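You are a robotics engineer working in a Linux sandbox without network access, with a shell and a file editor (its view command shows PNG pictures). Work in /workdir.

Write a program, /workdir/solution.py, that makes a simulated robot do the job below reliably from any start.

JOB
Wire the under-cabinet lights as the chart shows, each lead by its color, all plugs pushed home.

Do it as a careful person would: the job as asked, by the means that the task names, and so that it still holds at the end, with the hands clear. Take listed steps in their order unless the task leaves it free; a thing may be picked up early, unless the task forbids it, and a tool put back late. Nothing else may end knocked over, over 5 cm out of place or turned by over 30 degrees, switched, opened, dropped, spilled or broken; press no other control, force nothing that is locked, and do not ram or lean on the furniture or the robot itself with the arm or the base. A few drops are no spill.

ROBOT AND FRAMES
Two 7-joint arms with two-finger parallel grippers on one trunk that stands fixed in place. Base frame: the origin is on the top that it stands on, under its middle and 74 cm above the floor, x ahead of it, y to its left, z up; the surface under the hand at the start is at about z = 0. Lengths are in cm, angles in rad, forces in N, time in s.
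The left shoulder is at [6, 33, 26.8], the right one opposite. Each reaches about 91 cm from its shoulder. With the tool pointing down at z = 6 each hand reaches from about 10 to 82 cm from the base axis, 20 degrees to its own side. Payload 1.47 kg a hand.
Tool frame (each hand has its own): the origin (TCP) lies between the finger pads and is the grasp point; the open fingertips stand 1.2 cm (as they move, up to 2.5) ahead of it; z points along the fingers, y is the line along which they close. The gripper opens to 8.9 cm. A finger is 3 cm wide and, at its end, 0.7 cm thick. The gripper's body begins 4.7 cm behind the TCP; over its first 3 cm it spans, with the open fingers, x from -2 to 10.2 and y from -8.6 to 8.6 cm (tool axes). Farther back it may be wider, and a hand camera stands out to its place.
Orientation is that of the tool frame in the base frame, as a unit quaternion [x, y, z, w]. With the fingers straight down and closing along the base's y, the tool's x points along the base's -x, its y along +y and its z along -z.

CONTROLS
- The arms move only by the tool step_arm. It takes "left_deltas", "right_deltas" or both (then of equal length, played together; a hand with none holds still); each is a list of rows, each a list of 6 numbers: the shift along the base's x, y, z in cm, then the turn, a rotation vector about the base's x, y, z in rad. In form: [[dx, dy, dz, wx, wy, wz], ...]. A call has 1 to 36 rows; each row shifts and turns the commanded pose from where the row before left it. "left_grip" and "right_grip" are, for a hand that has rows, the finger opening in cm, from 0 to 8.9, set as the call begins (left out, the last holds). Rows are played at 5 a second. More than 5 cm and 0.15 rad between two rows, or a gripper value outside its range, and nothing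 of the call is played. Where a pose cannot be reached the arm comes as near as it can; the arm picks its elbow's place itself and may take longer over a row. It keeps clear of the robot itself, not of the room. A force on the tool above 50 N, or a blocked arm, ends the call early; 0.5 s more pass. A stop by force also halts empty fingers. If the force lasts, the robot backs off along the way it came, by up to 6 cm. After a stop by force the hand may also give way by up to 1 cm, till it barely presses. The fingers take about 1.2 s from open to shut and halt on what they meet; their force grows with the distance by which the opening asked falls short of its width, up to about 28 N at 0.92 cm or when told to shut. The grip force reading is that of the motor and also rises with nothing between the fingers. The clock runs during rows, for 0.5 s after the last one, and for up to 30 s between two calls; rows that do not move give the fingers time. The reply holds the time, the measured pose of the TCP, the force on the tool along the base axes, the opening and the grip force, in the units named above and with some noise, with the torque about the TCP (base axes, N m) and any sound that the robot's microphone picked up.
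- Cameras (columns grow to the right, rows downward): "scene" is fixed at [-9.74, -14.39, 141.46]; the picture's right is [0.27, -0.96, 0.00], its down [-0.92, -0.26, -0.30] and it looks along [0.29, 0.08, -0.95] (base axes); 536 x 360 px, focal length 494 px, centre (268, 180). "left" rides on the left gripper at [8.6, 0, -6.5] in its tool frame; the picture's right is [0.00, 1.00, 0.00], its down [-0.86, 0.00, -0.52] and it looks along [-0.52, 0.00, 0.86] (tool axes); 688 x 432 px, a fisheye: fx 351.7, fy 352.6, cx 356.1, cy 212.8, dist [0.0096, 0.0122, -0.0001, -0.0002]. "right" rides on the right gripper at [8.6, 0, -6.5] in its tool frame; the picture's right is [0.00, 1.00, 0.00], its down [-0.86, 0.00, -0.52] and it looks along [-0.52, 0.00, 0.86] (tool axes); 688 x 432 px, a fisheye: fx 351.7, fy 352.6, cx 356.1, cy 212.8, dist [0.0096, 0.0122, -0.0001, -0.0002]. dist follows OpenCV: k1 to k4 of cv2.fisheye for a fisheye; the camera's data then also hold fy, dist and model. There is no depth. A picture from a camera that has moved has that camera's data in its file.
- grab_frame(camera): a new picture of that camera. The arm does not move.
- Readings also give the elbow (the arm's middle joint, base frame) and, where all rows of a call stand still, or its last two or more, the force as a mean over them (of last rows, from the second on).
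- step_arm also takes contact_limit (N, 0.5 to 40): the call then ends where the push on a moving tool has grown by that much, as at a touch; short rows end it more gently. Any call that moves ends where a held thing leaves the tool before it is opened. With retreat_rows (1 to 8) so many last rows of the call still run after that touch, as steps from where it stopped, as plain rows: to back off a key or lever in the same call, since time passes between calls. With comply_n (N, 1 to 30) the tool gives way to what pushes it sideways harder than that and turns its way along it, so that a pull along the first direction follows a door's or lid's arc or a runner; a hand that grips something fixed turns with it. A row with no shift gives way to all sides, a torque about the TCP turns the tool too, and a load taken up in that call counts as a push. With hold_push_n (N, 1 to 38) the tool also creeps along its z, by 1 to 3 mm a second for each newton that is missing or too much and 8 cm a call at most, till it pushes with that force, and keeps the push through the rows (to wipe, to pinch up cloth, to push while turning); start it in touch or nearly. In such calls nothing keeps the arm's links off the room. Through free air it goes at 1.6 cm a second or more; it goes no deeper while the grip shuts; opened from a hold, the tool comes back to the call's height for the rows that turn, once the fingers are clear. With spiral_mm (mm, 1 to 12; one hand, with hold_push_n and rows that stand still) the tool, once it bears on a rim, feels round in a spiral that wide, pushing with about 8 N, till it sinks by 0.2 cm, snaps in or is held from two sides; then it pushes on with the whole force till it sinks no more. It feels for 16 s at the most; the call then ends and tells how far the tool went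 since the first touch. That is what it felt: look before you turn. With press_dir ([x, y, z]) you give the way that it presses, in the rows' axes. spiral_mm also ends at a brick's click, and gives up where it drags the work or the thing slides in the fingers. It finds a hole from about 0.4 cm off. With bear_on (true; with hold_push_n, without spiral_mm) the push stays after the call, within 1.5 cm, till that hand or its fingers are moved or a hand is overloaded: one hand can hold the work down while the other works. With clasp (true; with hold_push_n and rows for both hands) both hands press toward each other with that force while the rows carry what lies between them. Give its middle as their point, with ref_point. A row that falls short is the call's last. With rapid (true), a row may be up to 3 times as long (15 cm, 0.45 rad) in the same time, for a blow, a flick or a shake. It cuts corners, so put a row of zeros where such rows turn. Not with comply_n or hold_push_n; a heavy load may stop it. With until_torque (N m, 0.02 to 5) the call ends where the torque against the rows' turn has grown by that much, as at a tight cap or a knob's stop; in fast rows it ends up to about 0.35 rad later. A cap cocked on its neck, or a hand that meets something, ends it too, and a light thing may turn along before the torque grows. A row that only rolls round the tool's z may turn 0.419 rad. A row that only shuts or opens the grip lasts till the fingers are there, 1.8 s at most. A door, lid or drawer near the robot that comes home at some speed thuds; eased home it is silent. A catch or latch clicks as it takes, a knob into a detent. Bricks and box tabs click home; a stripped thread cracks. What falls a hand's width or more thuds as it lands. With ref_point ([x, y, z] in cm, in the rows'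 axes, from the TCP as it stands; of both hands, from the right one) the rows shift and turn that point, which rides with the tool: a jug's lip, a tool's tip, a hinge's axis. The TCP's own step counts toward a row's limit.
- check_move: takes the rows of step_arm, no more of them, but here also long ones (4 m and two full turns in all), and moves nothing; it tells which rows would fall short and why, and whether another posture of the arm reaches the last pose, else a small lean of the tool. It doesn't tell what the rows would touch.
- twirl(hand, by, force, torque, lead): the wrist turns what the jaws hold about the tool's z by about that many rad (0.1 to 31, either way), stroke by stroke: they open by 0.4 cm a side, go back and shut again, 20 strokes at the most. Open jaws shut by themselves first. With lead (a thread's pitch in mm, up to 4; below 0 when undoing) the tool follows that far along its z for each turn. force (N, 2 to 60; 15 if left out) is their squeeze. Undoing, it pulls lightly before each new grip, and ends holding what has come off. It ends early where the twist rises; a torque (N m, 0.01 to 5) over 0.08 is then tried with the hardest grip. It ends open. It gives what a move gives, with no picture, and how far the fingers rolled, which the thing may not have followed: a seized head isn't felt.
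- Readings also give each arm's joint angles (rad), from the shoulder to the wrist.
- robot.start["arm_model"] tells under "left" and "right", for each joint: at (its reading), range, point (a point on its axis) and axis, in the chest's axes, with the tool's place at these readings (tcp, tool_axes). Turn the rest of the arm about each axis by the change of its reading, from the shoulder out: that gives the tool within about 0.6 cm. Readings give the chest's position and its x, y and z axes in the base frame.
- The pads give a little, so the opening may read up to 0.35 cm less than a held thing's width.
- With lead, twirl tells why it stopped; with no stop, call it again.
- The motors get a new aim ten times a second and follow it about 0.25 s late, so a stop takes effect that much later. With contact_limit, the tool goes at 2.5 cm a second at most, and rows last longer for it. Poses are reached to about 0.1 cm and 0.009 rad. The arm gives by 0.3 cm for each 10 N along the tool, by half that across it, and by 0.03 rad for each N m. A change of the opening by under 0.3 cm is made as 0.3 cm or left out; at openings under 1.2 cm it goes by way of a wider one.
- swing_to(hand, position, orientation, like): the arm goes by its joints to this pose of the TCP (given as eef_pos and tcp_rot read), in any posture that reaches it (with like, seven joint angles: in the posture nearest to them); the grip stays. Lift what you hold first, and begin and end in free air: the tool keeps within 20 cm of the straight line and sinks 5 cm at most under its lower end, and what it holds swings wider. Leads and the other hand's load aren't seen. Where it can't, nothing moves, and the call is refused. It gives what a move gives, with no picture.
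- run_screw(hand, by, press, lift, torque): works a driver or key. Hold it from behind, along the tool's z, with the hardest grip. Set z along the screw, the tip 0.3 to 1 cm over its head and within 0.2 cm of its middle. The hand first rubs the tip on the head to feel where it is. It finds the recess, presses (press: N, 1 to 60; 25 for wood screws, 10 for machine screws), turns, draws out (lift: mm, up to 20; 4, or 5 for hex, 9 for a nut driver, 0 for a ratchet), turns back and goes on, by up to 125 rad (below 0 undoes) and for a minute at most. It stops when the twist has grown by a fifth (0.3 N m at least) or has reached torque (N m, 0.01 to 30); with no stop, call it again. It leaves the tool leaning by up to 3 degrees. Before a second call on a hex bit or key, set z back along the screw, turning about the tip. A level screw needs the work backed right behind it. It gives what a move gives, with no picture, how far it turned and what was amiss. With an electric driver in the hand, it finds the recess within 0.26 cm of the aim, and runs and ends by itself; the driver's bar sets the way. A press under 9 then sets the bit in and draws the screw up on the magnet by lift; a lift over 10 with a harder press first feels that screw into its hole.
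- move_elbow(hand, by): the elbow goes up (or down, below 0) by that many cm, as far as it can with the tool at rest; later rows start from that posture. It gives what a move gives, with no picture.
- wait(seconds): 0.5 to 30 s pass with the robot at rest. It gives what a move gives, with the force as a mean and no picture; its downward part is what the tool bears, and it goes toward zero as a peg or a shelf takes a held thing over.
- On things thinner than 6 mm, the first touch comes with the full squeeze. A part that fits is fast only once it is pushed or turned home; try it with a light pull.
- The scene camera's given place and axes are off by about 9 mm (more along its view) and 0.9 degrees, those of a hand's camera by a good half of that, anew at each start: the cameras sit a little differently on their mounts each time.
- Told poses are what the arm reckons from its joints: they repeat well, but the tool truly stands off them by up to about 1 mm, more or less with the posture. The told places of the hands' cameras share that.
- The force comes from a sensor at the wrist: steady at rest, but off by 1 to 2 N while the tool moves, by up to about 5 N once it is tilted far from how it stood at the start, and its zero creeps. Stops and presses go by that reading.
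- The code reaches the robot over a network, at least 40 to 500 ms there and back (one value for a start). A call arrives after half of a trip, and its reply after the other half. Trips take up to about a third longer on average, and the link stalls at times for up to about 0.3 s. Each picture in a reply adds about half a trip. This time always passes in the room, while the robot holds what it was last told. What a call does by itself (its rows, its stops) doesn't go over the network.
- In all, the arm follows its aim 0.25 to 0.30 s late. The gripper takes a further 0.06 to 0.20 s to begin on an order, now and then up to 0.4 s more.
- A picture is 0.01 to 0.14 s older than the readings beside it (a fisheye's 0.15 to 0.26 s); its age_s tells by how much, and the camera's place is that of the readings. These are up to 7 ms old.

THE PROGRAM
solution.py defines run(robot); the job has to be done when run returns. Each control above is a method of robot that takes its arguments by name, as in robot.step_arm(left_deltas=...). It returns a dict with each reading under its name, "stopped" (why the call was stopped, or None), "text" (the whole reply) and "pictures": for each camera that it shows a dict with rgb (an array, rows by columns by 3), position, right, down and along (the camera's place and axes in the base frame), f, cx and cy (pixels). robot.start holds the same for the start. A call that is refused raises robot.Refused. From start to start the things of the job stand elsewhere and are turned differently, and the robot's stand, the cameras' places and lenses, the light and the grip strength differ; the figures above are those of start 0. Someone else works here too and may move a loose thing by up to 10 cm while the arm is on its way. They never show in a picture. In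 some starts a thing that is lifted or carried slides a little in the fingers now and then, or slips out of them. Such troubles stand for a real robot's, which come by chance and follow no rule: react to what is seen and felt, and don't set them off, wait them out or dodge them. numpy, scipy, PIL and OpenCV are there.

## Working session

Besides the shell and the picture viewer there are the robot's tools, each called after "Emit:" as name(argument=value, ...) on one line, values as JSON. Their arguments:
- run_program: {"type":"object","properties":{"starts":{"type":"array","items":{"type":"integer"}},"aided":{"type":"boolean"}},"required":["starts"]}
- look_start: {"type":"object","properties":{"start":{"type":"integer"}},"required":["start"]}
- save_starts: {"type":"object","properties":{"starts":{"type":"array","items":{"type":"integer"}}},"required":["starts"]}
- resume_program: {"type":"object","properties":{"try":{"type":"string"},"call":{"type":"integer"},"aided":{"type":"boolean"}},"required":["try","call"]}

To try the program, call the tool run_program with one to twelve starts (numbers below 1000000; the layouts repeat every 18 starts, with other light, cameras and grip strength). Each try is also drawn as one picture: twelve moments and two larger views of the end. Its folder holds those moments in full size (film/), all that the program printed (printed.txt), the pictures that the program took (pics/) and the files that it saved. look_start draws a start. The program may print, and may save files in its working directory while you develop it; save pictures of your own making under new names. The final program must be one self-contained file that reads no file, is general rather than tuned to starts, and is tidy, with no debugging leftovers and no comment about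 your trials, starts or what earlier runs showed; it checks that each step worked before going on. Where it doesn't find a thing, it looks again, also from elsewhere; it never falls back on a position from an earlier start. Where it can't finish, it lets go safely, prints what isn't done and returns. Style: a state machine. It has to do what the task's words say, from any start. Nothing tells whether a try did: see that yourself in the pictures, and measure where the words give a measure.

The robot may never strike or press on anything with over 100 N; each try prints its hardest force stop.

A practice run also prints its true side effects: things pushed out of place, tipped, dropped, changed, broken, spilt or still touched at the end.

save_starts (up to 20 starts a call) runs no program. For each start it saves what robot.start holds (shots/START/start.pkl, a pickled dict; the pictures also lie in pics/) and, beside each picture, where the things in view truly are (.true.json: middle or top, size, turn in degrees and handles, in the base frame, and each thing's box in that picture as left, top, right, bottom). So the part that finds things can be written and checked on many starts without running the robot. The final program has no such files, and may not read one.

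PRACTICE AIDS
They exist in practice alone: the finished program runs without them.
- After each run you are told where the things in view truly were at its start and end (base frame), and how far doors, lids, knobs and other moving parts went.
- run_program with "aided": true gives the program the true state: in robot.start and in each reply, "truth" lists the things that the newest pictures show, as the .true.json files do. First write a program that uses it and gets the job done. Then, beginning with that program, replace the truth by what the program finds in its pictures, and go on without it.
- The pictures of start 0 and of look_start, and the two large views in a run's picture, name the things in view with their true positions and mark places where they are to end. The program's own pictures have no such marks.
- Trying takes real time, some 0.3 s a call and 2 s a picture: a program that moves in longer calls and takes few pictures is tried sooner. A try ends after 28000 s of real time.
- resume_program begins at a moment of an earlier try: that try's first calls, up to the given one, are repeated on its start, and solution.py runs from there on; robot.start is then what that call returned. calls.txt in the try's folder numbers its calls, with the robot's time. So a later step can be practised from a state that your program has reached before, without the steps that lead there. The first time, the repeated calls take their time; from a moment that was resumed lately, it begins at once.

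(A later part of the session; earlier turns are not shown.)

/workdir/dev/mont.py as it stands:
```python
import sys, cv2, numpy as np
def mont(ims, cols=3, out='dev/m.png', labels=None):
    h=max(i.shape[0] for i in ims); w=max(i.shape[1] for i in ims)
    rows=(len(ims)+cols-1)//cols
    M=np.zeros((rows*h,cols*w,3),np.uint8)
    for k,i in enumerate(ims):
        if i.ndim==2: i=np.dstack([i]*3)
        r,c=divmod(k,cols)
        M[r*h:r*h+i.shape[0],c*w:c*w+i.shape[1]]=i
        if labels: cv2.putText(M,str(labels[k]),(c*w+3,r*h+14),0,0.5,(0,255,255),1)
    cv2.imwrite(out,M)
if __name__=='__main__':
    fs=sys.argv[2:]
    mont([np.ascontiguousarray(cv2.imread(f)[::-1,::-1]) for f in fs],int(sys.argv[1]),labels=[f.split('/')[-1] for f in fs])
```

```bash
cd /workdir; sed -n 330,800p dev/main.py
```

```text
        return self.is_at(hand, goal, 1.0)

    def set_grip(self, hand, opening):
        self.reply = self.robot.step_arm(**{f'{hand}_deltas': [[0.0] * 6] * 5, f'{hand}_grip': opening})

    def push(self, hand, heading):
        """Press level along heading, feeling round for the hole."""
        self.reply = self.robot.step_arm(**{f'{hand}_deltas': [[0.0] * 6] * 4}, hold_push_n=PUSH_FORCE,
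                                         spiral_mm=5, press_dir=[*unit(heading).tolist(), 0.0])

    def look(self, hand):
        picture = self.robot.grab_frame(camera=hand)['pictures'][hand]
        return View(picture, self.pose(hand), self.gap(hand), self.mounts.get(hand))


# ---------------------------------------------------------------- finding the board, the sockets and the chart

def log_colours(rgb):
    return np.log(rgb.astype(np.float32) + 4)


def level_grid(centre, half, step, z):
    """Points on a level plane; rows run along x, columns along y."""
    x, y = np.meshgrid(*(c + np.arange(-h, h, step) for c, h in zip(centre, half)), indexing='ij')
    return np.dstack([x, y, np.full_like(x, z)])


def find_board(views):
    """The long grey and green plate that lies across the wooden bench, or None."""
    grid = level_grid((45, 0), (25, 75), 0.25, 2.0)
    plate, nearest = np.zeros(grid.shape[:2], bool), np.full(grid.shape[:2], np.inf)
    for view in views:
        rgb, seen = view.sample(grid)
        colours = cv2.GaussianBlur(log_colours(rgb), (0, 0), 1.0)
        warmth = colours[..., 0] - colours[..., 2]
        away = np.where(seen, np.linalg.norm(grid - view.eye, axis=-1), np.inf)
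        plate = np.where(away < nearest, warmth < np.percentile(warmth[seen], 70) - 0.18, plate)
        nearest = np.minimum(away, nearest)
    plate = cv2.morphologyEx(plate.astype(np.uint8), cv2.MORPH_CLOSE, disc(2))
    count, labels = cv2.connectedComponents(cv2.morphologyEx(plate, cv2.MORPH_OPEN, disc(10)))
    for label in np.argsort(-np.bincount(labels.ravel(), minlength=count)[1:])[:3] + 1:
        centre, size, degrees = cv2.minAreaRect(grid[labels == label][:, :2].astype(np.float32))
        heading = wrap(2 * np.radians(degrees + (90 if size[0] > size[1] else 0))) / 2
        if 50 < max(size) < 110 and 8 < min(size) < 36 and abs(heading) < 0.7:
            return Board(centre - min(size) / 2 * unit(heading), heading, max(size))
    return None


def peak_offset(patch):
    """Where a sharp peak lies in the 3 x 3 patch round it (row, column), or None."""
    slope = np.array([patch[2, 1] - patch[0, 1], patch[1, 2] - patch[1, 0]]) / 2
    mixed = (patch[2, 2] + patch[0, 0] - patch[0, 2] - patch[2, 0]) / 4
    curve = np.array([[patch[2, 1] + patch[0, 1] - 2 * patch[1, 1], mixed],
                      [mixed, patch[1, 2] + patch[1, 0] - 2 * patch[1, 1]]])
    return -np.linalg.solve(curve, slope) if np.linalg.eigvalsh(curve)[1] < -0.004 else None


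def track_corners(views, anchor):
    """The pixels of corners of the first view in all views (corner, view, 2), NaN where not found."""
    step, half, search = 0.07, 11, 34
    grid = level_grid(anchor[:2], (16, 24), step, anchor[2])
    greys, usable = [], []
    for view in views:
        rgb, seen = view.sample(grid)
        greys.append(cv2.GaussianBlur(rgb.mean(-1).astype(np.float32), (0, 0), 1.0))
        usable.append(cv2.erode(seen.astype(np.uint8), np.ones((2 * half + 3,) * 2, np.uint8)))
    edge = half + search
    inner = np.pad(usable[0][edge:-edge, edge:-edge], edge)
    corners = cv2.goodFeaturesToTrack(greys[0], 250, 0.002, 14, mask=inner, blockSize=13)
    corners = [] if corners is None else corners[:, 0].astype(int)
    tracks = np.full((len(corners), len(views), 2), np.nan)
    for track, (column, row) in zip(tracks, corners):
        template = greys[0][row - half:row + half + 1, column - half:column + half + 1]
        for index, view in enumerate(views):
            window = greys[index][row - edge:row + edge + 1, column - edge:column + edge + 1]
            match = cv2.matchTemplate(window, template, cv2.TM_CCOEFF_NORMED)
            a, b = np.unravel_index(match.argmax(), match.shape)
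            found = (row + a - search, column + b - search)
            if match[a, b] > 0.88 and 0 < min(a, b) and max(a, b) < 2 * search and usable[index][found]:
                offset = peak_offset(match[a - 1:a + 2, b - 1:b + 2].astype(float))
                if offset is not None and np.abs(offset).max() < 1:
                    track[index] = view.project(grid[found] + step * np.r_[offset, 0.0])
    return tracks[np.isfinite(tracks[..., 0]).sum(1) >= 4]


def intersect(eyes, directions, weights):
    """The points nearest to bundles of rays, and the vector by which each ray misses its point."""
    across = np.eye(3) - directions[..., :, None] * directions[..., None, :]
    weighted = across * weights[..., None, None]
    points = np.linalg.solve(weighted.sum(-3) + 1e-9 * np.eye(3), (weighted @ eyes[..., None]).sum(-3))[..., 0]
    return points, (across @ (points[..., None, :] - eyes)[..., None])[..., 0]


def fingertip_corners(views):
    """The outer front corners of the fingertips: where they are in the first view's scene, and their pixels."""
    view = copy(views[0])
    view.rgb = np.minimum(np.sort([other.rgb for other in views], axis=0)[-2], 110)    # only the fingers stay dark
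    span = np.arange(-0.45, 0.45, 0.01)

    def on_front(y, z):
        local = np.stack(np.broadcast_arrays(FINGER_HALF_WIDTH, y, z), -1)
        return view.tool.pos + local @ view.tool.rot.as_matrix().T

    def edge(y, z):
        slope = np.gradient(cv2.GaussianBlur(view.sample(on_front(y, z))[0].mean(-1), (0, 0), 2).mean(0))
        return np.average(span, weights=np.clip(slope - slope.max() / 2, 1e-9, None))

    corners, pixels = [], []
    for side in (1, -1):
        y, z = side * (view.gap / 2 + OPEN_TIP_CORNER[0]), OPEN_TIP_CORNER[1]
        found_y = y + side * edge(y + side * span, z - np.linspace(0.5, 1.2, 20)[:, None])
        found_z = z + edge(found_y - side * np.linspace(0.12, 0.42, 12)[:, None], z + span)
        corners.append(on_front(y, z))
        pixels.append(view.project(on_front(found_y, found_z)))
    return np.array(corners), np.array(pixels)


def calibrate(views, anchor):
    """The camera's true mount, or None.

    With the true mount the rays to each corner in the scene meet, and the wide open fingertips show where they are.
    """
    tracks = track_corners(views, anchor)
    if len(tracks) < 20:
        return None
    seen = np.isfinite(tracks[..., 0])
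    rays = [view.rays(np.nan_to_num(tracks[:, index])) for index, view in enumerate(views)]
    weights, tips = seen.astype(float), None

    def pixel_errors(mount):
        for view in views:
            view.set_mount(mount)
        eyes = np.array([view.eye for view in views])
        points, misses = intersect(eyes, np.stack([r @ view.axes.T for r, view in zip(rays, views)], 1), weights)
        return misses / np.linalg.norm(points[:, None] - eyes, axis=-1, keepdims=True) * views[0].focal[0]

    def residuals(mount):
        scene = pixel_errors(mount) * np.sqrt(weights)[..., None]
        fingers = [] if tips is None else 4 * (views[0].project(tips[0]) - tips[1]).ravel()
        return np.r_[scene.ravel(), fingers, mount[:3], mount[3:] / 0.02]

    mount = np.zeros(6)
    for scale in (8, 4, 2, 1, 0.8, 0.7, 0.6, 0.6):
        mount = least_squares(residuals, mount, x_scale=[1, 1, 1, 0.03, 0.03, 0.03], max_nfev=6).x
        errors = np.linalg.norm(pixel_errors(mount), axis=-1)
        weights = seen * (1e-6 + 1 / (1 + (errors / scale) ** 2) ** 2)
        if scale <= 1:
            tips = fingertip_corners(views)
    return mount if np.median(errors[seen]) < 0.9 and np.linalg.norm(mount[:3]) < 2.5 else None


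def hole_sightings(view, board):
    """The directions in which a view shows a dark round hole in the board's front, and how clearly."""
    step = 0.03
    left, z = np.meshgrid(board.left(view.eye) + np.arange(-22, 22, step), np.arange(1.0, 5.6, step))
    grid = board.point(0.0, left, z)
    rgb, seen = view.sample(grid)
    light = cv2.GaussianBlur(np.log(rgb.mean(-1).astype(np.float32) + 12), (0, 0), 1.5)

    def shifted(radius, angle):
        matrix = np.c_[np.eye(2), -radius / step * unit(angle)]
        return cv2.warpAffine(light, matrix, light.shape[::-1], borderMode=cv2.BORDER_REPLICATE)

    rims = [shifted(HOLE_RADIUS + 0.08, a) - shifted(HOLE_RADIUS - 0.1, a) for a in np.arange(16) * np.pi / 8]
    score = np.sort(rims, 0)[:6].mean(0) * cv2.erode(seen.astype(np.uint8), disc(15))
    peaks = (score == cv2.dilate(score, np.ones((31, 31), np.uint8))) & (score > 0.05)
    directions = grid[peaks] - view.eye
    return directions / np.linalg.norm(directions, axis=1, keepdims=True), np.minimum(score[peaks], 0.3)


def find_holes(views, board, wanted):
    """The wanted number of holes on one level line, from left to right, or None."""
    sightings = [(view.eye, *hole_sightings(view, board)) for view in views]
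    sightings = [sighting for sighting in sightings if len(sighting[2])]
    eyes = np.array([sighting[0] for sighting in sightings])
    candidates = []
    for (eye_a, rays_a, _), (eye_b, rays_b, _) in combinations(sightings, 2):
        pairs = np.array(list(product(rays_a, rays_b)))
        points, misses = intersect(np.array([eye_a, eye_b]), pairs, np.ones(pairs.shape[:2]))
        for point in points[(np.linalg.norm(misses[:, 0], axis=1) < 0.1) & (np.abs(board.depth(points)) < 3)]:
            rays, weights = [], []
            for eye, directions, scores in sightings:
                miss = np.linalg.norm(np.cross(directions, point - eye), axis=1)
                rays.append(directions[miss.argmin()])
                weights.append(scores[miss.argmin()] * (miss.min() < 0.2))
            candidates.append((sum(weights), intersect(eyes, np.array(rays), np.array(weights))[0]))
    holes, support = [], []
    for weight, point in sorted(candidates, key=lambda candidate: -candidate[0]):
        if weight > 0.2 and all(distance(point, hole) > 1.0 for hole in holes):
            holes.append(point)
            support.append(weight)
    if len(holes) < wanted:
        return None
    holes, support = np.array(holes), np.array(support)
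    lines = [np.linalg.norm(np.cross(holes - a, b - a), axis=1) / distance(a, b) < 0.3
             for a, b in combinations(holes[:2 * wanted], 2)]
    in_line = max(lines, key=lambda members: support[members].sum())
    holes, support = holes[in_line], support[in_line]
    if len(holes) < wanted or (len(holes) > wanted and support[wanted] > 0.5 * support[wanted - 1]):
        return None
    return np.array(sorted(holes[:wanted], key=lambda hole: -board.left(hole)))


def read_chart(view, board):
    """The colours of the lead ends that the chart draws into its row of devices, from left to right, or None.

    Just under the devices, which it draws in the board's order, a level line cuts every lead twice.
    """
    step = 0.07
    left, z = np.meshgrid(np.arange(32, -32, -step), np.arange(0, 28, 2 * step))
    rgb, seen = view.sample(board.point(25.0, left, z))
    colours = cv2.GaussianBlur(log_colours(rgb), (0, 0), 1.0)
    ground = cv2.morphologyEx(colours, cv2.MORPH_CLOSE, np.ones((1, int(2.2 / step) | 1), np.uint8))
    off_paper = ground - np.median(ground[seen & (np.abs(left) < 12)], axis=0)
    on_paper = (np.ptp(off_paper, axis=-1) < 0.25) & (np.abs(off_paper.mean(-1)) < 0.6)
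    absorbed = ground - colours
    inked = seen & on_paper & (absorbed.max(-1) > 0.5)
    names, inks = list(INKS), np.array([np.array(ink) / np.linalg.norm(ink) for ink in INKS.values()])
    votes = Counter()
    for row, strokes in zip(absorbed, inked):
        runs = np.flatnonzero(np.diff(np.r_[0, strokes, 0])).reshape(-1, 2)
        ends = tuple(names[(inks @ row[a:b].mean(0)).argmax()] for a, b in runs if (b - a) * step > 0.2)
        if set(Counter(ends).values()) == {2}:
            votes[ends] += 1
    complete = [ends for ends in votes if len(ends) == 2 * len(INKS) and votes[ends] >= 8]
    return max(complete, key=votes.get, default=None)


# ---------------------------------------------------------------- finding and gripping plugs

class BenchMap:
    """A view laid out on a level plane, sorted into bench, metal and the colours of the leads.

    Solids are convex things, given by their corners, that hide the bench and are in the fingers' way.
    """

    def __init__(self, view, centre, half, step, z, solids):
        self.eye, self.step, self.z, self.solids = view.eye, step, z, solids
        grid = level_grid(centre, half, step, z)
        self.origin, self.shape = grid[0, 0, :2], grid.shape[:2]
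        rgb, seen = view.sample(grid)
        self.seen = np.pad((seen & ~self.draw(self.on_plane(solid) for solid in solids))[1:-1, 1:-1], 1)
        contrast = self.against_bench(log_colours(rgb))
        chroma, light = contrast[..., [0, 2]] - contrast[..., [1]], contrast.mean(-1)
        leads = np.array(list(LEAD_CHROMA.values()), np.float32)
        lengths = np.linalg.norm(leads, axis=1)
        likeness = chroma @ (leads / lengths[:, None]).T
        self.masks = {}
        for index, colour in enumerate(LEAD_CHROMA):
            least = (0.55 if colour == 'blue' else 0.35) * lengths[index]    # grey looks bluish on wood
            self.masks[colour] = self.seen & (likeness.argmax(-1) == index) & (likeness[..., index] > least)
        coloured = np.any(list(self.masks.values()), axis=0)
        self.masks['black'] = self.seen & ~coloured & (light < -0.62)
        self.leads = coloured | self.masks['black']
        self.metal = self.seen & ~self.leads & (chroma[..., 1] - chroma[..., 0] > 0.2)
        self.bench = self.seen & ~self.leads & ~self.metal

    def against_bench(self, colours):
        """Log colours less that of the bare bench around them."""
        contrast = colours - (np.median(colours[self.seen], axis=0) if self.seen.any() else 0)
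        bare = self.seen & (np.ptp(contrast, axis=-1) < 0.22) & (np.abs(contrast.mean(-1)) < 0.6)
        layers = np.dstack([contrast * bare[..., None], bare]).astype(np.float32)
        coarse = cv2.resize(layers, None, fx=self.step / 0.5, fy=self.step / 0.5, interpolation=cv2.INTER_AREA)
        smooth = cv2.resize(cv2.GaussianBlur(coarse, (0, 0), 3.0), bare.shape[::-1])
        return contrast - smooth[..., :3] / (smooth[..., 3:] + 1e-3)

    def pixel(self, points):
        return ((points[..., :2] - self.origin) / self.step)[..., ::-1]

    def on_plane(self, points):
        """Where points above or below the plane appear on it."""
        return self.eye[:2] + (points - self.eye)[:, :2] * (self.eye[2] - self.z) / (self.eye[2] - points[:, 2:])

    def draw(self, shapes):
        image = np.zeros(self.shape, np.uint8)
        for shape in shapes:
            fill_hull(image, self.pixel(shape))
        return image > 0

    def lookup(self, image, points):
        pixels = self.pixel(points).reshape(1, -1, 2).astype(np.float32)
        return cv2.remap(image, pixels, None, cv2.INTER_LINEAR).reshape(points.shape[:-1])

    def grown(self, mask, by):
        return cv2.dilate(mask.astype(np.uint8), disc(by / self.step)) > 0

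    def silhouette(self, centre, heading, back, front, half_width, half_height=0.0):
        box = prism(rectangle(centre, heading, back, front, half_width), self.z - half_height, self.z + half_height)
        return self.on_plane(box)

    def template(self, centre, heading, reach):
        """The weights with which own colour, bench and metal speak for a plug that lies so."""
        span = np.arange(-reach, reach + 1) * self.step
        points = centre + np.dstack(np.meshgrid(span, span, indexing='ij'))

        def outside(*box):
            sides = ConvexHull(self.silhouette(centre, heading, *box)).equations
            return np.max([points @ side[:2] + side[2] for side in sides], axis=0)

        def within(beyond, margin=0.0):
            return np.clip(0.5 + (margin - beyond) / self.step, 0, 1)

        to_body = outside(-BODY_HALF, BODY_HALF, PLUG_RADIUS - 0.02, PLUG_RADIUS - 0.1)
        to_tail = outside(SLEEVE_END - 1.0, 0.0, 0.24)
        body = within(to_body)
        tail = within(to_tail) * (1 - body)
        pin = within(outside(0.0, PIN_TIP, 0.26)) * (1 - body)
        rim = within(to_body, 0.5) * (1 - body) * (1 - within(to_tail, 0.2)) * (1 - pin)
        body, tail, pin, rim = (part / part.sum() for part in (body, tail, pin, rim))
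        return np.dstack([body + 0.25 * tail - 0.2 * pin - 0.8 * rim, -body - 0.25 * tail - 0.1 * pin,
                          0.2 * pin]).astype(np.float32)

    def fit(self, colour, near, radius, headings):
        """The plug of this colour that best explains the map round near."""
        reach, play = int(3.4 / self.step), int(radius / self.step)
        layers = np.dstack([self.masks[colour], self.bench, self.metal]).astype(np.float32)
        patch = cv2.getRectSubPix(layers, (2 * (reach + play) + 1,) * 2, tuple(self.pixel(near)))
        fits = []
        for heading in headings:
            match = cv2.matchTemplate(patch, self.template(near, heading, reach), cv2.TM_CCORR)
            shift = (np.array(np.unravel_index(match.argmax(), match.shape)) - play) * self.step
            fits.append(Plug(colour, near + shift, heading, float(match.max()), self))
        return max(fits, key=lambda plug: plug.score)

    def find_plugs(self, colour):
        """The plugs of this colour, the clearest first."""
        fill = cv2.GaussianBlur(self.masks[colour].astype(np.float32), (0, 0), 0.45 / self.step)
        peaks = np.argwhere((fill > 0.5) & (fill == cv2.dilate(fill, np.ones((int(1.5 / self.step),) * 2))))
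        spots = []
        for spot in self.origin + self.step * peaks[np.argsort(-fill[tuple(peaks.T)])]:
            if len(spots) < 6 and all(distance(spot, other) > 1.0 for other in spots):
                spots.append(spot)
        rough = [self.fit(colour, spot, 1.3, np.arange(24) * np.pi / 12) for spot in spots]
        plugs = [self.fit(colour, plug.centre, 0.4, plug.heading + np.linspace(-0.18, 0.18, 13)) for plug in rough]
        return distinct(plug for plug in plugs if plug.score > PLUG_SCORE)

    def trace_cord(self, plug):
        """Points along the cord behind a plug: (point, heading towards the plug, distance from its middle)."""
        own = self.masks[plug.colour]
        evidence = cv2.GaussianBlur((own + 0.4 * (self.leads & ~own)).astype(np.float32), (0, 0), 0.12 / self.step)
        point, heading, cord = plug.centre + SLEEVE_END * unit(plug.heading), plug.heading, []
        turns = np.linspace(-0.4, 0.4, 17)
        for along in np.arange(SLEEVE_END - 0.5, -12, -0.5):
            ahead = point - unit(heading + turns).T[:, None] * np.linspace(0.3, 1.4, 6)[:, None]
            support = self.lookup(evidence, ahead).mean(1) - 0.3 * turns ** 2
            if support.max() < 0.25:
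                break
            heading += turns[support.argmax()]
            point = point - 0.5 * unit(heading)
            cord.append((point, heading, along))
        return cord

    def obstacles(self, plug, cord):
        """What is in the fingers' way, apart from this plug and its cord: all of it, and the tall part of it."""
        own = self.draw([self.silhouette(plug.centre, plug.heading, -BODY_HALF - 0.25, BODY_HALF + 0.25, 0.82, 0.6),
                         rectangle(plug.centre, plug.heading, SLEEVE_END - 0.3, PIN_TIP + 0.4, 0.6),
                         *(rectangle(point, heading, -0.6, 0.6, 0.5) for point, heading, _ in cord)])
        thick = self.grown(~self.grown(~(self.leads & ~own), 0.4), 0.4)
        top = self.draw([rectangle(plug.centre, plug.heading, -BODY_HALF, BODY_HALF, 0.3)])
        foreign = self.leads & ~self.masks[plug.colour]
        across = foreign & self.grown(~self.grown(~foreign, 0.1) & top, 1.8)
        tall = thick | across | (self.metal & self.grown(thick, 1.1) & ~own) | self.draw(self.solids)
        return tall | (self.leads & ~own), tall

    def grips(self, plug):
        """All ways to take a plug or its cord, with the area of other things under the fingers in their cost."""
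        cord = self.trace_cord(plug)
        everything, tall = self.obstacles(plug, cord)
        clutter = {GRIP_Z: everything + 0.1 * ~self.seen, HIGH_GRIP_Z: tall + 0.1 * ~self.seen + 0.02 * everything}
        grips = [Grip(kind, plug.centre + along * unit(plug.heading), plug.heading, along, opening, z, cost)
                 for kind, along, opening, z, cost in PLUG_GRIPS]
        grips += [Grip('cord', point, heading, along, 1.4, GRIP_Z - 0.05, 1.6 - 0.04 * along)
                  for point, heading, along in cord[1:]]
        for grip in grips:
            reach = FINGER_HALF_WIDTH + 0.1
            under = self.draw([rectangle(grip.point, grip.heading, -reach, reach, grip.opening / 2 + FINGER_THICKNESS)])
            grip.cost += CLUTTER_COST * clutter[max(grip.z, GRIP_Z)][under].sum() * self.step ** 2
        return grips

    def room(self, plug):
        """The distance to the nearest other thing from every point of the map."""
        everything, _ = self.obstacles(plug, self.trace_cord(plug))
        return self.step * cv2.distanceTransform((self.seen & ~everything).astype(np.uint8), cv2.DIST_L2, 5)


def distinct(plugs):
    """The clearest of the sightings of each plug, the clearest plug first."""
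    kept = []
    for plug in sorted(plugs, key=lambda sighting: -sighting.score):
        if all(distance(plug.centre, other.centre) > 1.1 for other in kept):
            kept.append(plug)
    return kept


# ---------------------------------------------------------------- the job

class Wiring:
    """The state machine. Each state does one step, checks it, and returns the next state."""

    def __init__(self, robot):
        self.rig = Rig(robot)
        self.board = None
        self.colours = None         # what the chart asks for, socket by socket
        self.sockets = []
        self.rounds = 0
        self.misses = 0             # surveys in a row that showed no loose plug
        self.failures = []          # where grips went wrong
        self.hand = self.plug = self.socket = self.grip = None
        self.holding = False
        self.pushes = 0
        self.trouble = None

    def run(self):
        state = self.get_ready
        while state is not None:
            try:
                state = state()
            except self.rig.robot.Refused as refusal:
                self.trouble = f'a move was refused ({refusal})'
                state = None if state == self.finish else self.finish
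        self.report()

    def give_up(self, trouble):
        self.trouble = trouble
        return self.finish

    def report(self):
        missing = [f'{socket.colour} in socket {number}' for number, socket in enumerate(self.sockets, 1)
                   if not socket.filled]
        if self.sockets and not missing:
            print(f'All {len(self.sockets)} plugs are home.')
        else:
            print(f'Not done: {", ".join(missing) or "no lead is plugged in"}; {self.trouble}.')

    # -------- helpers

    @staticmethod
    def parked(hand):
        return Pose(np.array([30.0, 56.0 * SIDE[hand], 26.0]), 0.0)

    def look_from(self, hand, pose):
        """A picture from this pose or as near as the arm gets, with the other hand out of the way."""
        goals = {hand: pose}
        other = OTHER_HAND[hand]
        if not self.rig.is_at(other, self.parked(other), 2.0):
            goals[other] = self.parked(other)
        self.rig.move(goals)
        return self.rig.look(hand)

    def look_with_both(self, target, spread, away, heading, tilt):
        aside = spread * np.r_[unit(heading + np.pi / 2), 0.0]
        goals = {hand: camera_on(target + side * aside, away, heading, tilt) for hand, side in SIDE.items()}
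        if not self.rig.move(goals, tolerance=1.0):
            for hand, goal in goals.items():
                if not self.rig.is_at(hand, goal, 1.0):
                    self.rig.swing(hand, goal)
        return [self.rig.look(hand) for hand in SIDE]

    def look_forward(self, hand, target, away, tilt):
        """A picture of target from the robot's side, as square to the board as the wrist allows."""
        for turn in np.arange(np.pi, 2.0, -0.1):
            pose = camera_on(target, away, self.board.heading - SIDE[hand] * turn, tilt)
            if 0 < -SIDE[hand] * pose.twist(hand) < WRIST_RANGE:
                break
        return self.look_from(hand, pose)

    def overview(self, variant):
        """Both hands' pictures of the bench before the board; the variants look from different places."""
        back, spread, away = ((14, 17, 33), (20, 25, 36), (10, 12, 30), (24, 15, 42))[variant % 4]
        return self.look_with_both(self.board.point(-back, 0.0, 0.0), spread, away, self.board.heading, 0.34)
```

```bash
cd /workdir; sed -n 800,1250p dev/main.py
```

```text
    def bench_map(self, view, centre, half, step, z=PLUG_RADIUS, without=None):
        solids = [prism(self.board.outline(), 0.0, self.sockets[0].pos[2] + 1.6)]
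        solids += [prism(socket.plug_outline(), socket.pos[2] - 0.8, socket.pos[2] + 0.7)
                   for socket in self.sockets if socket.filled and socket is not without]
        return BenchMap(view, centre, half, step, z, solids)

    def open_sockets(self, colour):
        return [socket for socket in self.sockets if socket.colour == colour and not socket.filled]

    def hover(self, hand, point, heading, height):
        """The pose that shows point ahead of the fingers, raised where it would crowd the shoulder."""
        for height in height + np.arange(12):
            spot = point + (0.32 * height - CAMERA_MOUNT[0]) * unit(heading)
            if distance(spot, SHOULDER[hand]) > REACH[0]:
                break
        return Pose(np.r_[spot, height + CAMERA_MOUNT[2]], heading)

    def best_grip(self, plug, socket, hands):
        """The cheapest (hand, grip) for a plug, or None. Only a hand that reaches the socket has firm grips."""
        options = []
        for grip, hand in product(plug.map.grips(plug), hands):
            cost = grip.cost + 0.4 * sum(distance(grip.point, spot) < 0.7 for spot in self.failures)
            cost += 0.003 * sum(abs(distance(p, SHOULDER[hand]) - 38) for p in (grip.point, socket.pos[:2]))
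            kind = 'body' if grip.kind == 'firm' else grip.kind
            if can_reach(hand, grip.point, grip.heading):
                if can_reach(hand, socket.plug_centre(), socket.heading):
                    options.append((hand, replace(grip, cost=cost)))
                else:
                    options.append((hand, replace(grip, kind=kind, cost=cost + 1.0)))
            elif can_reach(hand, grip.point, grip.heading + np.pi):
                options.append((hand, replace(grip, kind=kind, flip=np.pi, cost=cost + 1.2)))
        return min(options, key=lambda option: option[1].cost, default=None)

    def covering(self, plug, socket, loose):
        """How many other loose plugs the cord would roughly come to lie on once this plug is home."""
        path = [socket.plug_centre(), socket.plug_centre() - 7 * unit(socket.heading),
                plug.centre - 14 * unit(plug.heading)]
        gaps = [min(distance_to_segment(other.centre, a, b) for a, b in zip(path, path[1:]))
                for other in loose if other is not plug]
        return sum(np.clip((4.5 - gap) / 2.5, 0, 1) for gap in gaps)

    def free_place(self, start, least_travel):
        """The pose in which to leave the held lead: plug in the open, facing the board. None if there is none."""
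        grip, bench = self.grip, self.plug.map
        room = bench.room(self.plug)
        anchors = [socket.pos[:2] for socket in self.sockets if socket.colour == self.plug.colour and socket.filled]
        ideal = self.socket.pos[:2] - 10 * unit(self.board.heading)
        places = []
        for travel, course in product(np.arange(least_travel, 15, 1.5), np.arange(24) * np.pi / 12):
            point = start + travel * unit(course)
            if grip.kind != 'cord':
                headings = self.board.heading + np.array([0.0, 0.8, -0.8, 1.6, -1.6])
            else:       # a plug trails behind a pulled cord
                headings = [course + np.pi] if abs(wrap(course + np.pi - grip.heading)) < 1.3 else []
            for heading in headings:
                centre = point - grip.along * unit(heading)
                if (can_reach(self.hand, point, heading + grip.flip) and self.board.depth(centre) < -5.5
                        and all(distance(centre, anchor) < CORD_REACH for anchor in anchors)):
                    spine = centre + np.linspace(-2.5, PIN_TIP, 5)[:, None] * unit(heading)
                    merit = (min(bench.lookup(room, spine).min(), 3.0) - 0.03 * travel - 0.04 * distance(centre, ideal)
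                             - 0.4 * abs(wrap(heading - self.board.heading)))
                    places.append((merit, Pose(np.r_[point, grip.z], heading + grip.flip)))
        return max(places, key=lambda place: place[0], default=(0, None))[1]

    def holds_plug(self):
        return 1.0 < self.rig.gap(self.hand) < 1.5

    def before_socket(self, gap):
        """The pose that holds the tip of the pin so far before the socket."""
        point = self.socket.pos[:2] - (gap + PIN_TIP - self.grip.along) * unit(self.socket.heading)
        return Pose(np.r_[point, self.socket.pos[2] + self.grip.z - PLUG_RADIUS], self.socket.heading)

    def let_go(self):
        """Open the fingers and lift the hand straight out."""
        self.rig.set_grip(self.hand, max(self.rig.gap(self.hand) + 0.6, self.grip.opening))
        self.holding = False
        self.rig.move({self.hand: self.rig.pose(self.hand).at_height(CARRY_Z + 3)}, stride=1.5)

    def find_seated(self, view, socket):
        """How far the socket's plug stands out from home in this view; None if it does not show."""
        bench = self.bench_map(view, socket.plug_centre(), (9, 9), 0.06, socket.pos[2], without=socket)
        plug = bench.fit(socket.colour, socket.plug_centre(), 1.2, [socket.heading])
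        return float((socket.plug_centre() - plug.centre) @ unit(socket.heading)) if plug.score > 0.3 else None

    # -------- states: getting to know the work

    def get_ready(self):
        for hand in SIDE:
            self.rig.set_grip(hand, OPENING)
        arrived = [self.rig.swing(hand, self.parked(hand)) for hand in SIDE]
        for hand, there in zip(SIDE, arrived):
            if not there and not self.rig.swing(hand, self.parked(hand)):
                return self.give_up(f'the {hand} arm is blocked')
        return self.locate_board

    def locate_board(self):
        for x, spread, away in ((31, 22, 46), (38, 18, 44), (25, 26, 48)):
            self.board = find_board(self.look_with_both(np.array([x, 0.0, 0.0]), spread, away, 0.0, 0.2))
            if self.board is not None:
                return self.calibrate_cameras
        return self.give_up('the board is not to be seen')

    def calibrate_cameras(self):
        for (hand, side), left in product(SIDE.items(), (18, 8, 26)):
            if self.rig.mounts.get(hand) is None:
                anchor = self.board.point(0.0, side * left, 3.0)
                views = [self.look_from(hand, camera_on(anchor, away, self.board.heading - side * turn, tilt,
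                                                        side * roll))
                         for away, turn, tilt, roll in CALIBRATION_VIEWS]
                self.rig.mounts[hand] = calibrate(views, anchor)
        if any(mount is None for mount in self.rig.mounts.values()):
            return self.give_up('the cameras could not be calibrated')
        return self.study_chart

    def study_chart(self):
        hand = 'left' if self.board.middle[1] < 0 else 'right'
        for left, z, away in ((0, 14, 38), (0, 17, 32), (-5, 12, 42), (5, 18, 42)):
            view = self.look_forward(hand, self.board.point(25.0, SIDE[hand] * left, z), away, 1.1)
            self.colours = read_chart(view, self.board)
            if self.colours is not None:
                return self.locate_sockets
        return self.give_up('the chart could not be read')

    def locate_sockets(self):
        views = []
        for away, tilt, offset in ((18, 1.0, 0.0), (15, 0.95, 0.04), (21, 1.1, -0.04)):
            for (hand, side), share in product(SIDE.items(), (0.03, 0.16, 0.29, 0.42)):
                target = self.board.point(0.0, side * (share + offset) * self.board.length, 3.5)
                views.append(self.look_forward(hand, target, away, tilt))
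            holes = find_holes(views, self.board, len(self.colours))
            if holes is not None:
                middle = holes.mean(0)
                axis = np.linalg.svd((holes - middle)[:, :2])[2][0]
                heading = wrap(2 * angle_of(axis) + np.pi) / 2
                front = middle[:2] + ((self.board.middle - middle[:2]) @ axis) * axis
                self.board = Board(front, heading, self.board.length)
                self.sockets = [Socket(self.board.point(0.0, self.board.left(hole), middle[2]), heading, colour)
                                for hole, colour in zip(holes, self.colours)]
                return self.survey
        return self.give_up('the sockets that the chart shows were not found')

    # -------- states: one plug

    def survey(self):
        """Choose the loose plug that is easiest to take and whose cord will cover the fewest others."""
        if all(socket.filled for socket in self.sockets):
            return self.inspect
        self.rounds += 1
        if self.rounds > MAX_ROUNDS or self.misses > 5:
            return self.give_up('the plugs that are left could not be found or taken')
        near = 9.0
        far = self.board.middle[0] + 4
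        maps = [self.bench_map(view, ((near + far) / 2, view.eye[1]), ((far - near) / 2, 42), 0.1)
                for view in self.overview(self.misses)]
        pairs = []
        for colour in dict.fromkeys(socket.colour for socket in self.sockets if not socket.filled):
            sockets = self.open_sockets(colour)
            plugs = distinct(plug for bench in maps for plug in bench.find_plugs(colour))[:len(sockets)]
            if len(plugs) < len(sockets):
                sockets = [min(sockets, key=lambda s: distance(s.pos[:2], plug.centre)) for plug in plugs]
            pairs += zip(sorted(plugs, key=lambda plug: -self.board.left(plug.centre)), sockets)
        plans = []
        for plug, socket in pairs:
            option = self.best_grip(plug, socket, SIDE)
            if option is not None:
                cost = (option[1].cost + 0.6 * self.covering(plug, socket, [p for p, _ in pairs])
                        + 0.01 * distance(plug.centre, socket.pos[:2]))
                plans.append((cost, plug, socket, *option))
        if not plans:
            self.misses += 1
            return self.survey
        _, self.plug, self.socket, self.hand, self.grip = min(plans, key=lambda plan: plan[0])
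        return self.approach

    def approach(self):
        """Look at the plug from close by, following it if it has moved, and settle the grip."""
        plug = self.plug
        for _ in range(3):
            point = (plug.centre + self.grip.point) / 2
            height = 16 + distance(plug.centre, self.grip.point)
            view = self.look_from(self.hand, self.hover(self.hand, point, self.grip.pose().heading, height))
            sightings = self.bench_map(view, point, (12, 12), 0.06).find_plugs(plug.colour)
            seen = min(sightings, key=lambda sighting: distance(sighting.centre, plug.centre), default=None)
            option = seen and distance(seen.centre, plug.centre) < 3 and self.best_grip(seen, self.socket, [self.hand])
            if not option:
                break
            self.grip = option[1]
            if distance(seen.centre, plug.centre) < 1.2 and abs(wrap(seen.heading - plug.heading)) < 0.5:
                self.misses = 0
                return self.grasp
            plug = seen
        self.misses += 1
        self.failures.append(self.grip.point)
        return self.survey

    def grasp(self):
        pose = self.grip.pose()
        if abs(self.rig.gap(self.hand) - self.grip.opening) > 0.15:
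            self.rig.set_grip(self.hand, self.grip.opening)
        if self.rig.settle(self.hand, pose.at_height(CARRY_Z - 1.5)) and self.rig.feel(self.hand, pose, 0.4):
            self.rig.set_grip(self.hand, 0.0)
            self.holding = 0.15 < self.rig.gap(self.hand) < 1.0 if self.grip.kind == 'cord' else self.holds_plug()
        if not self.holding:
            self.failures.append(self.grip.point)
            self.let_go()
            return self.survey
        self.pushes = 0
        return self.carry if self.grip.kind == 'firm' else self.pull_clear

    def carry(self):
        """Bring the plug before its socket and see that it still sits in the fingers as it was taken."""
        for pose in (self.rig.pose(self.hand), self.before_socket(3.0)):
            if not (self.rig.feel(self.hand, pose.at_height(CARRY_Z)) and self.holds_plug()):
                self.failures.append(self.grip.point)
                return self.put_down
        pose = self.rig.pose(self.hand)
        centre = pose.advanced(-self.grip.along).pos - (self.grip.z - PLUG_RADIUS) * UP
        bench = self.bench_map(self.rig.look(self.hand), centre[:2], (7, 7), 0.04, centre[2])
        held = bench.fit(self.plug.colour, centre[:2], 1.5, [pose.heading])
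        return self.push_home if distance(held.centre, centre[:2]) < 0.3 else self.put_down

    def push_home(self):
        """Push until the plug snaps in. Without a snap, a light pull tells whether it is fast."""
        self.pushes += 1
        if not (self.rig.feel(self.hand, self.before_socket(2.5))
                and self.rig.settle(self.hand, self.before_socket(0.45)) and self.holds_plug()):
            return self.put_down
        self.rig.push(self.hand, self.socket.heading)
        deep = self.rig.is_at(self.hand, self.before_socket(BODY_HALF - PIN_TIP), 0.9)
        if not (self.rig.heard('snap') and deep):
            if self.rig.feel(self.hand, self.before_socket(3.0), 0.1) or self.rig.heard('pop') or not deep:
                return self.carry if self.pushes < 2 and self.holds_plug() else self.put_down
            self.rig.push(self.hand, self.socket.heading)
        self.socket.filled = True
        self.let_go()
        return self.survey

    def pull_clear(self):
        """Draw the lead out from under whatever lies on it and leave its plug in the open."""
        pose = self.rig.pose(self.hand)
        if self.grip.kind == 'cord':
            place = self.free_place(pose.pos[:2], 5.0)
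            if place is not None:
                self.rig.feel(self.hand, place.at_height(GRIP_Z + 0.3))
            self.let_go()
            return self.survey
        away = np.sign(self.grip.along) * 3.0 * unit(self.grip.heading)
        if self.board.depth(pose.pos[:2] + away) < -3.0:
            self.rig.feel(self.hand, replace(pose, pos=pose.pos + np.r_[away, 0.3]))
        return self.put_down

    def put_down(self):
        """Lay the plug in a free place, to be taken afresh."""
        if self.rig.gap(self.hand) > 0.15:
            pose = self.rig.pose(self.hand)
            if self.board.depth(pose.pos) > -5.5:
                back = (self.board.depth(pose.pos) + 5.5) * np.r_[unit(self.board.heading), 0.0]
                self.rig.feel(self.hand, replace(pose, pos=pose.pos - back))
            pose = self.rig.pose(self.hand)
            place = self.free_place(pose.pos[:2], 0.0)
            if place is not None and self.rig.feel(self.hand, pose.at_height(CARRY_Z - 1.5)):
                self.rig.feel(self.hand, place.at_height(CARRY_Z - 1.5))
            self.rig.feel(self.hand, self.rig.pose(self.hand).at_height(self.grip.z + 0.1), 0.4)
        self.let_go()
        return self.survey

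    # -------- states: the end

    def inspect(self):
        """See that every plug stands as deep in its socket as it does when home."""
        self.rounds += 1
        views = self.overview(2)
        for socket in self.sockets:
            out = self.find_seated(min(views, key=lambda view: distance(view.eye, socket.pos)), socket)
            if out is None or out > 0.3:
                self.hand = min(SIDE, key=lambda hand: distance(SHOULDER[hand], socket.pos[:2]))
                pose = self.hover(self.hand, socket.plug_centre() - 4 * unit(socket.heading), socket.heading, 20)
                out = self.find_seated(self.look_from(self.hand, pose), socket)
            if out is None or out > 0.3:
                socket.filled = False
                self.socket = socket
                return self.survey if out is None or self.rounds > MAX_ROUNDS else self.reseat
        return self.finish

    def reseat(self):
        """Take hold of a plug that hangs in its socket and push it home."""
        self.grip = Grip('firm', self.socket.plug_centre(), self.socket.heading, -0.9, OPENING, GRIP_Z, 0.0)
        pose = self.before_socket(-0.5)
        self.rig.set_grip(self.hand, OPENING)
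        if self.rig.settle(self.hand, pose.at_height(CARRY_Z + 1)) and self.rig.feel(self.hand, pose, 0.4):
            self.rig.set_grip(self.hand, 0.0)
            if self.holds_plug():
                self.rig.push(self.hand, self.socket.heading)
        self.socket.filled = True       # until the next inspection says otherwise
        self.let_go()
        return self.survey

    def finish(self):
        if self.holding:
            self.rig.feel(self.hand, self.rig.pose(self.hand).at_height(self.grip.z + 0.1), 0.4)
            self.let_go()
        self.rig.move({hand: self.parked(hand) for hand in SIDE})
        return None


def run(robot):
    Wiring(robot).run()
```

```bash
cd /workdir; cat dev/held2.py; echo -----; cat dev/held3.py; echo ------; cat dev/rp.py; echo ------; cat dev/appendix.py; cat dev/build.sh; ls runs
```

```text
import sys; sys.path.insert(0,'dev')
from rp import *
np.set_printoptions(precision=2)
def outline(gap,P):
    rolled = gap > 1.45
    h=lambda b: 0.8-abs(b) if rolled else P['h']
    F,S=np.array([1.,0,0]),np.array([0,1.,0])
    pts=[]
    for s in (1,-1):
        pts+=[((P['a'],s*b,-h(b)),F,1) for b in (.34,.42)]
        pts+=[((-P['c'],s*b,h(b)),-F,1) for b in (.40,.46)]
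        pts+=[((1.3,s*.06,P['r']),-F,2),((P['t'],s*.05,-.13),F,1)]
        pts+=[((a,s*P['r'],0),s*S,.5) for a in (1.6,1.85)]
        pts+=[((1.05,s*P['w'],z),s*S,1) for z in (-.2,.1)]
    return [np.array(x) for x in zip(*pts)]
def score(v,img,poses,O):
    pts,nrm,wt=O
    x,y,z,p=(poses[:,i,None,None] for i in range(4))
    q=np.stack([pts-.05*nrm,pts+.05*nrm])
    a,b,c=q[...,0],q[...,1],q[...,2]
    L=np.stack(np.broadcast_arrays(x+a*np.cos(p)+c*np.sin(p),y+b,z+a*np.sin(p)-c*np.cos(p)),-1)
    px=v.project(v.tool.pos+L@v.tool.rot.as_matrix().T).astype(np.float32)
    col=cv2.remap(img,px.reshape(len(poses),-1,2),None,cv2.INTER_LINEAR).reshape(len(poses),2,-1,3)
    return (np.linalg.norm(col[:,0]-col[:,1],axis=-1)**P0['pw']*wt).sum(1)/wt.sum()
def fit(v,nom,P):
    img=cv2.GaussianBlur(np.sqrt(v.rgb.astype(np.float32)),(0,0),.7)
    O=outline(v.gap,P)
    eye=v.tool.rot.inv().apply(v.eye-v.tool.pos); ray=(nom-eye)*[1,0,1]; ray/=np.linalg.norm(ray); acr=np.array([ray[2],0,-ray[0]])
    B=np.array([[*acr,0],[0,1,0,0],[*ray,0],[0,0,0,1]])
    best=np.zeros(4)
    for grid in ([np.arange(-1.2,1.2,.05),[-.06,.06],np.arange(-1.2,.9,.3),np.arange(-.45,.6,.075)],
                 [np.arange(-.06,.061,.02),np.arange(-.09,.1,.03),np.arange(-.4,.41,.08),np.arange(-.09,.1,.02)],
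                 [np.arange(-.03,.031,.01),np.arange(-.02,.021,.02),np.arange(-.2,.21,.04),np.arange(-.05,.051,.01)]):
        G=best+np.stack(np.meshgrid(*grid),-1).reshape(-1,4)
        s=score(v,img,np.r_[nom,0]+G@B,O); best=G[s.argmax()]
    return np.r_[nom,0]+best@B,s.max(),B
P0=dict(h=.54,a=1.24,c=1.24,r=.275,t=2.26,w=.62,pw=.7)
if __name__=='__main__':
    D=pickle.load(open('dev/held.pkl','rb')); E=[]
    for d,i,c,v,nom,tr,ph in D:
        t=time.time(); f,s,B=fit(v,nom,P0); e=f-np.r_[tr,ph]; E.append(B@e)
        if ph==0 or i<160: print(d[-1],i,v.hand[0],c[:3],'true',tr-nom,round(np.degrees(ph)),'err across,y,ray',(B@e)[:3],'pitch',round(np.degrees(e[3])),'s',round(s,2),round(time.time()-t,2))
    E=np.array(E); fl=np.array([x[6]==0 for x in D]); print(E[fl].mean(0),E[fl].std(0),E[~fl].mean(0),E[~fl].std(0))
-----
import sys; sys.path.insert(0,'dev')
from held2 import *
from scipy.optimize import minimize
D=pickle.load(open('dev/held.pkl','rb'))
IM=[cv2.GaussianBlur(np.sqrt(x[3].rgb.astype(np.float32)),(0,0),.7) for x in D]
G=np.stack(np.meshgrid(np.arange(-.16,.161,.016),np.arange(-.12,.121,.02),[0],[0]),-1).reshape(-1,4)
keys=['h','a','c','r','t','w']
def tot(p):
    P=dict(zip(keys,p)); s=0
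    for x,img in zip(D,IM):
        s+=score(x[3],img,np.r_[x[5],x[6]]+G,outline(1.25,P)).max()*(1.6 if x[6]==0 else 1)
    return -s/len(D)+20*(P['a']-P['c'])**2*0
x0=np.array([P0[k] for k in keys])
r=minimize(tot,x0,method='Nelder-Mead',options=dict(maxfev=250,initial_simplex=np.r_[[x0],x0+.04*np.eye(6)])); P=dict(zip(keys,r.x.round(3).tolist())); print(P,tot(x0),r.fun)
E=[]
for d,i,c,v,nom,tr,ph in D:
    f,s,B=fit(v,nom,P); e=f-np.r_[tr,ph]; E.append(B@e)
    if abs(E[-1][2])>.2 or abs(e[3])>.05: print(d[-1],i,v.hand[0],c[:3],'true',tr-nom,round(np.degrees(ph)),'err across,y,ray',(B@e)[:3],'pitch',round(np.degrees(e[3])),'s',round(s,2))
E=np.array(E); fl=np.array([x[6]==0 for x in D]); print(np.median(E[fl],0),E[fl].std(0),np.median(E[~fl],0),E[~fl].std(0))
------
"""offline helpers: load a run, rebuild views and the Wiring object at any state"""
import sys,pickle,glob,os,time; sys.path.insert(0,'/workdir/dev')
import numpy as np, cv2
from main import *
import main
from mont import mont
np.set_printoptions(precision=2, suppress=True, linewidth=220)
class Run:
    def __init__(s,d):
        s.d=d if os.path.isdir(d) else glob.glob(f'/workdir/runs/{d}*')[0]
        s.log=pickle.load(open(s.d+'/log.pkl','rb'))
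        s.calls={e[1]:e for e in s.log if e[0]=='call'}; s.states=[e for e in s.log if e[0]=='state']
        s.mounts=s.states[-1][5]['mounts']
        s.files=sorted((f for f in glob.glob(s.d+'/pics/*.png') if not os.path.basename(f).startswith('000')),key=lambda f:int(os.path.basename(f).split('_')[0]))
        s.frames=[n for n,e in s.calls.items() if e[2]=='grab_frame']
        s.files=s.files[-len(s.frames):]
    def reading(s,n):
        while n not in s.calls or 'left_eef_pos' not in s.calls[n][4]: n-=1
        return s.calls[n][4]
    def reply(s,n):
        e=s.calls[n]; r=dict(e[4])
        if e[2]=='grab_frame':
            h=e[3]['camera']; r['pictures']={h:dict(r['pictures'][h],rgb=cv2.imread(s.files[s.frames.index(n)])[:,:,::-1])}
        return r
    def view(s,n,cal=True):
        h=s.calls[n][3]['camera']; rig=Rig.__new__(Rig); rig.reply=s.reading(n)
        v=View(s.reply(n)['pictures'][h],rig.pose(h),rig.gap(h),s.mounts.get(h) if cal else None); v.hand=h; v.n=n; v.truth=s.calls[n][4].get('truth'); v.tool=rig.pose(h)
        return v
    def views(s,i,cal=True):
        e=s.states[i]; return [s.view(n,cal) for n in s.frames if e[2]<n<=e[3]]
    def idx(s,name): return [i for i,e in enumerate(s.states) if e[1]==name]
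    def wiring(s,i):
        "the object as it was after state i"
        d=s.states[i][5]; w=Wiring.__new__(Wiring); w.__dict__.update(d)
        w.board=Board(**d['board']); w.sockets=[Socket(**k) for k in d['sockets']]
        if d['socket']: w.socket=[k for k in w.sockets if np.allclose(k.pos,d['socket']['pos'])][0]
        if d['grip']: w.grip=Grip(**d['grip'])
        if d['plug']: w.plug=Plug(**d['plug'],map=None)
        w.rig=Rig.__new__(Rig); w.rig.reply=s.reading(s.states[i][3]); w.rig.mounts=s.mounts
        return w
    def trace(s,a=0,b=None,calls=False):
        for i,e in list(enumerate(s.states))[a:b]:
            d=e[5]; g=d['grip']; x=''
            if e[1] in('survey','approach') and e[4] in('approach','grasp'): x=f"{d['hand']} {d['plug']['colour']} {d['plug']['centre']} h{d['plug']['heading']:.2f} sc{d['plug']['score']:.2f} ->y{d['socket']['pos'][1]:.1f} {g['kind']} {g['along']:.1f} z{g['z']:.2f} c{g['cost']:.2f}"
            print(i,e[1],f'[{e[2]}-{e[3]}]',e[4],x)
            if calls:
                for n in range(e[2]+1,e[3]+1):
                    if n in s.calls and s.calls[n][2]!='grab_frame':
                        c=s.calls[n]; r=c[4]; h=d['hand'] or 'left'
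                        print('     ',n,r['time_s'],r[h+'_eef_pos'],'gap',r[h+'_finger_gap'],'F',r[h+'_contact_force'],(r['stopped'] or '')[:60],r.get('heard') or '')
def bgr(v): return np.ascontiguousarray(v.rgb[:,:,::-1])
PAL={'yellow':(0,220,255),'red':(0,0,255),'blue':(255,80,0),'green':(0,200,0),'black':(30,30,30)}
def show_map(v,m,plugs=(),grips=(),scale=1,labels=True):
    grid=np.dstack([*np.meshgrid(m.origin[0]+m.step*np.arange(m.shape[0]),m.origin[1]+m.step*np.arange(m.shape[1]),indexing='ij'),np.full(m.shape,m.z)])
    im=v.sample(grid)[0][:,:,::-1].copy(); lab=np.full_like(im,190); lab[~m.seen]=(110,90,90); lab[m.metal]=255
    for c,k in m.masks.items(): lab[k]=PAL[c]
    out=[]
    for a in (im,lab) if labels else (im,):
        a=cv2.resize(a,None,fx=scale,fy=scale,interpolation=cv2.INTER_LINEAR)
        P=lambda x:np.round(((m.pixel(x)+.5)*scale-.5)*16).astype(np.int32)
        for p in plugs:
            cv2.polylines(a,[cv2.convexHull(P(m.silhouette(p.centre,p.heading,-1.3,1.3,.58,.5))),P(rectangle(p.centre,p.heading,1.3,2.3,.26))],True,(255,0,255),1,cv2.LINE_AA,4)
        for g in grips:
            for sd in (1,-1): cv2.polylines(a,[P(rectangle(g.point+sd*(g.opening/2+.4)*unit(g.heading+np.pi/2),g.heading,-1.5,1.5,.4))],True,(255,255,0),1,cv2.LINE_AA,4)
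        out.append(np.ascontiguousarray(a[::-1,::-1]))
    return out
------


# ======== development harness (not part of the final program) ========
import pickle as _pickle, time as _time, traceback as _tb
np.set_printoptions(precision=2, suppress=True, linewidth=200)
_LOG = []
class _Rec:
    def __init__(s, robot):
        s._r = robot; s.start = robot.start; s.Refused = robot.Refused; s.n = 0
    def __getattr__(s, name):
        f = getattr(s._r, name)
        def call(**kw):
            s.n += 1
            try: r = f(**kw)
            except s.Refused as e:
                _LOG.append(('refused', s.n, name, str(e))); print('   refused', name, str(e)[:150]); raise
            q = {k: v for k, v in r.items() if k != 'pictures'}
            q['pictures'] = {c: {k: v for k, v in p.items() if k != 'rgb'} for c, p in (r.get('pictures') or {}).items()}
            _LOG.append(('call', s.n, name, kw, q))
            return r
        return call
_STATES = 'get_ready locate_board calibrate_cameras study_chart locate_sockets survey approach grasp carry push_home pull_clear put_down inspect reseat finish'.split()
def _snapshot(w):
    d = dict(w.__dict__); d.pop('rig'); d['mounts'] = dict(w.rig.mounts)
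    def plain(o):
        if hasattr(o, '__dataclass_fields__'): return {k: plain(v) for k, v in o.__dict__.items() if k != 'map'}
        if isinstance(o, (list, tuple)): return [plain(v) for v in o]
        if isinstance(o, dict): return {k: plain(v) for k, v in o.items()}
        return o
    return plain(d)
def _wrap(name):
    f = getattr(Wiring, name)
    def g(self):
        n0 = self.rig.robot.n; t = _time.process_time()
        nxt = f(self)
        _LOG.append(('state', name, n0, self.rig.robot.n, nxt.__name__ if nxt else None, _snapshot(self), _time.process_time() - t))
        return nxt
    g.__name__ = name
    setattr(Wiring, name, g)
for _n in _STATES:
    if hasattr(Wiring, _n): _wrap(_n)
def run(robot):
    try:
        Wiring(_Rec(robot)).run()
    except Exception:
        print(_tb.format_exc()[-900:])
    finally:
        _pickle.dump(_LOG, open('log.pkl', 'wb'))
        print(''.join({'survey': ' S', 'approach': 'a', 'grasp': 'g', 'carry': 'c', 'push_home': 'P', 'pull_clear': 'L', 'put_down': 'D', 'inspect': ' I', 'reseat': 'R'}.get(e[1], '.') for e in _LOG if e[0] == 'state'))
#!/bin/sh
cd /workdir; cat dev/main.py dev/appendix.py > solution.py; python -c "import ast;ast.parse(open('solution.py').read())"
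002_start1
003_start0
004_start10
004_start3
004_start5
004_start6
005_start3
006_start3
007_start3
009_start0
009_start3
010_start0
010_start3
```

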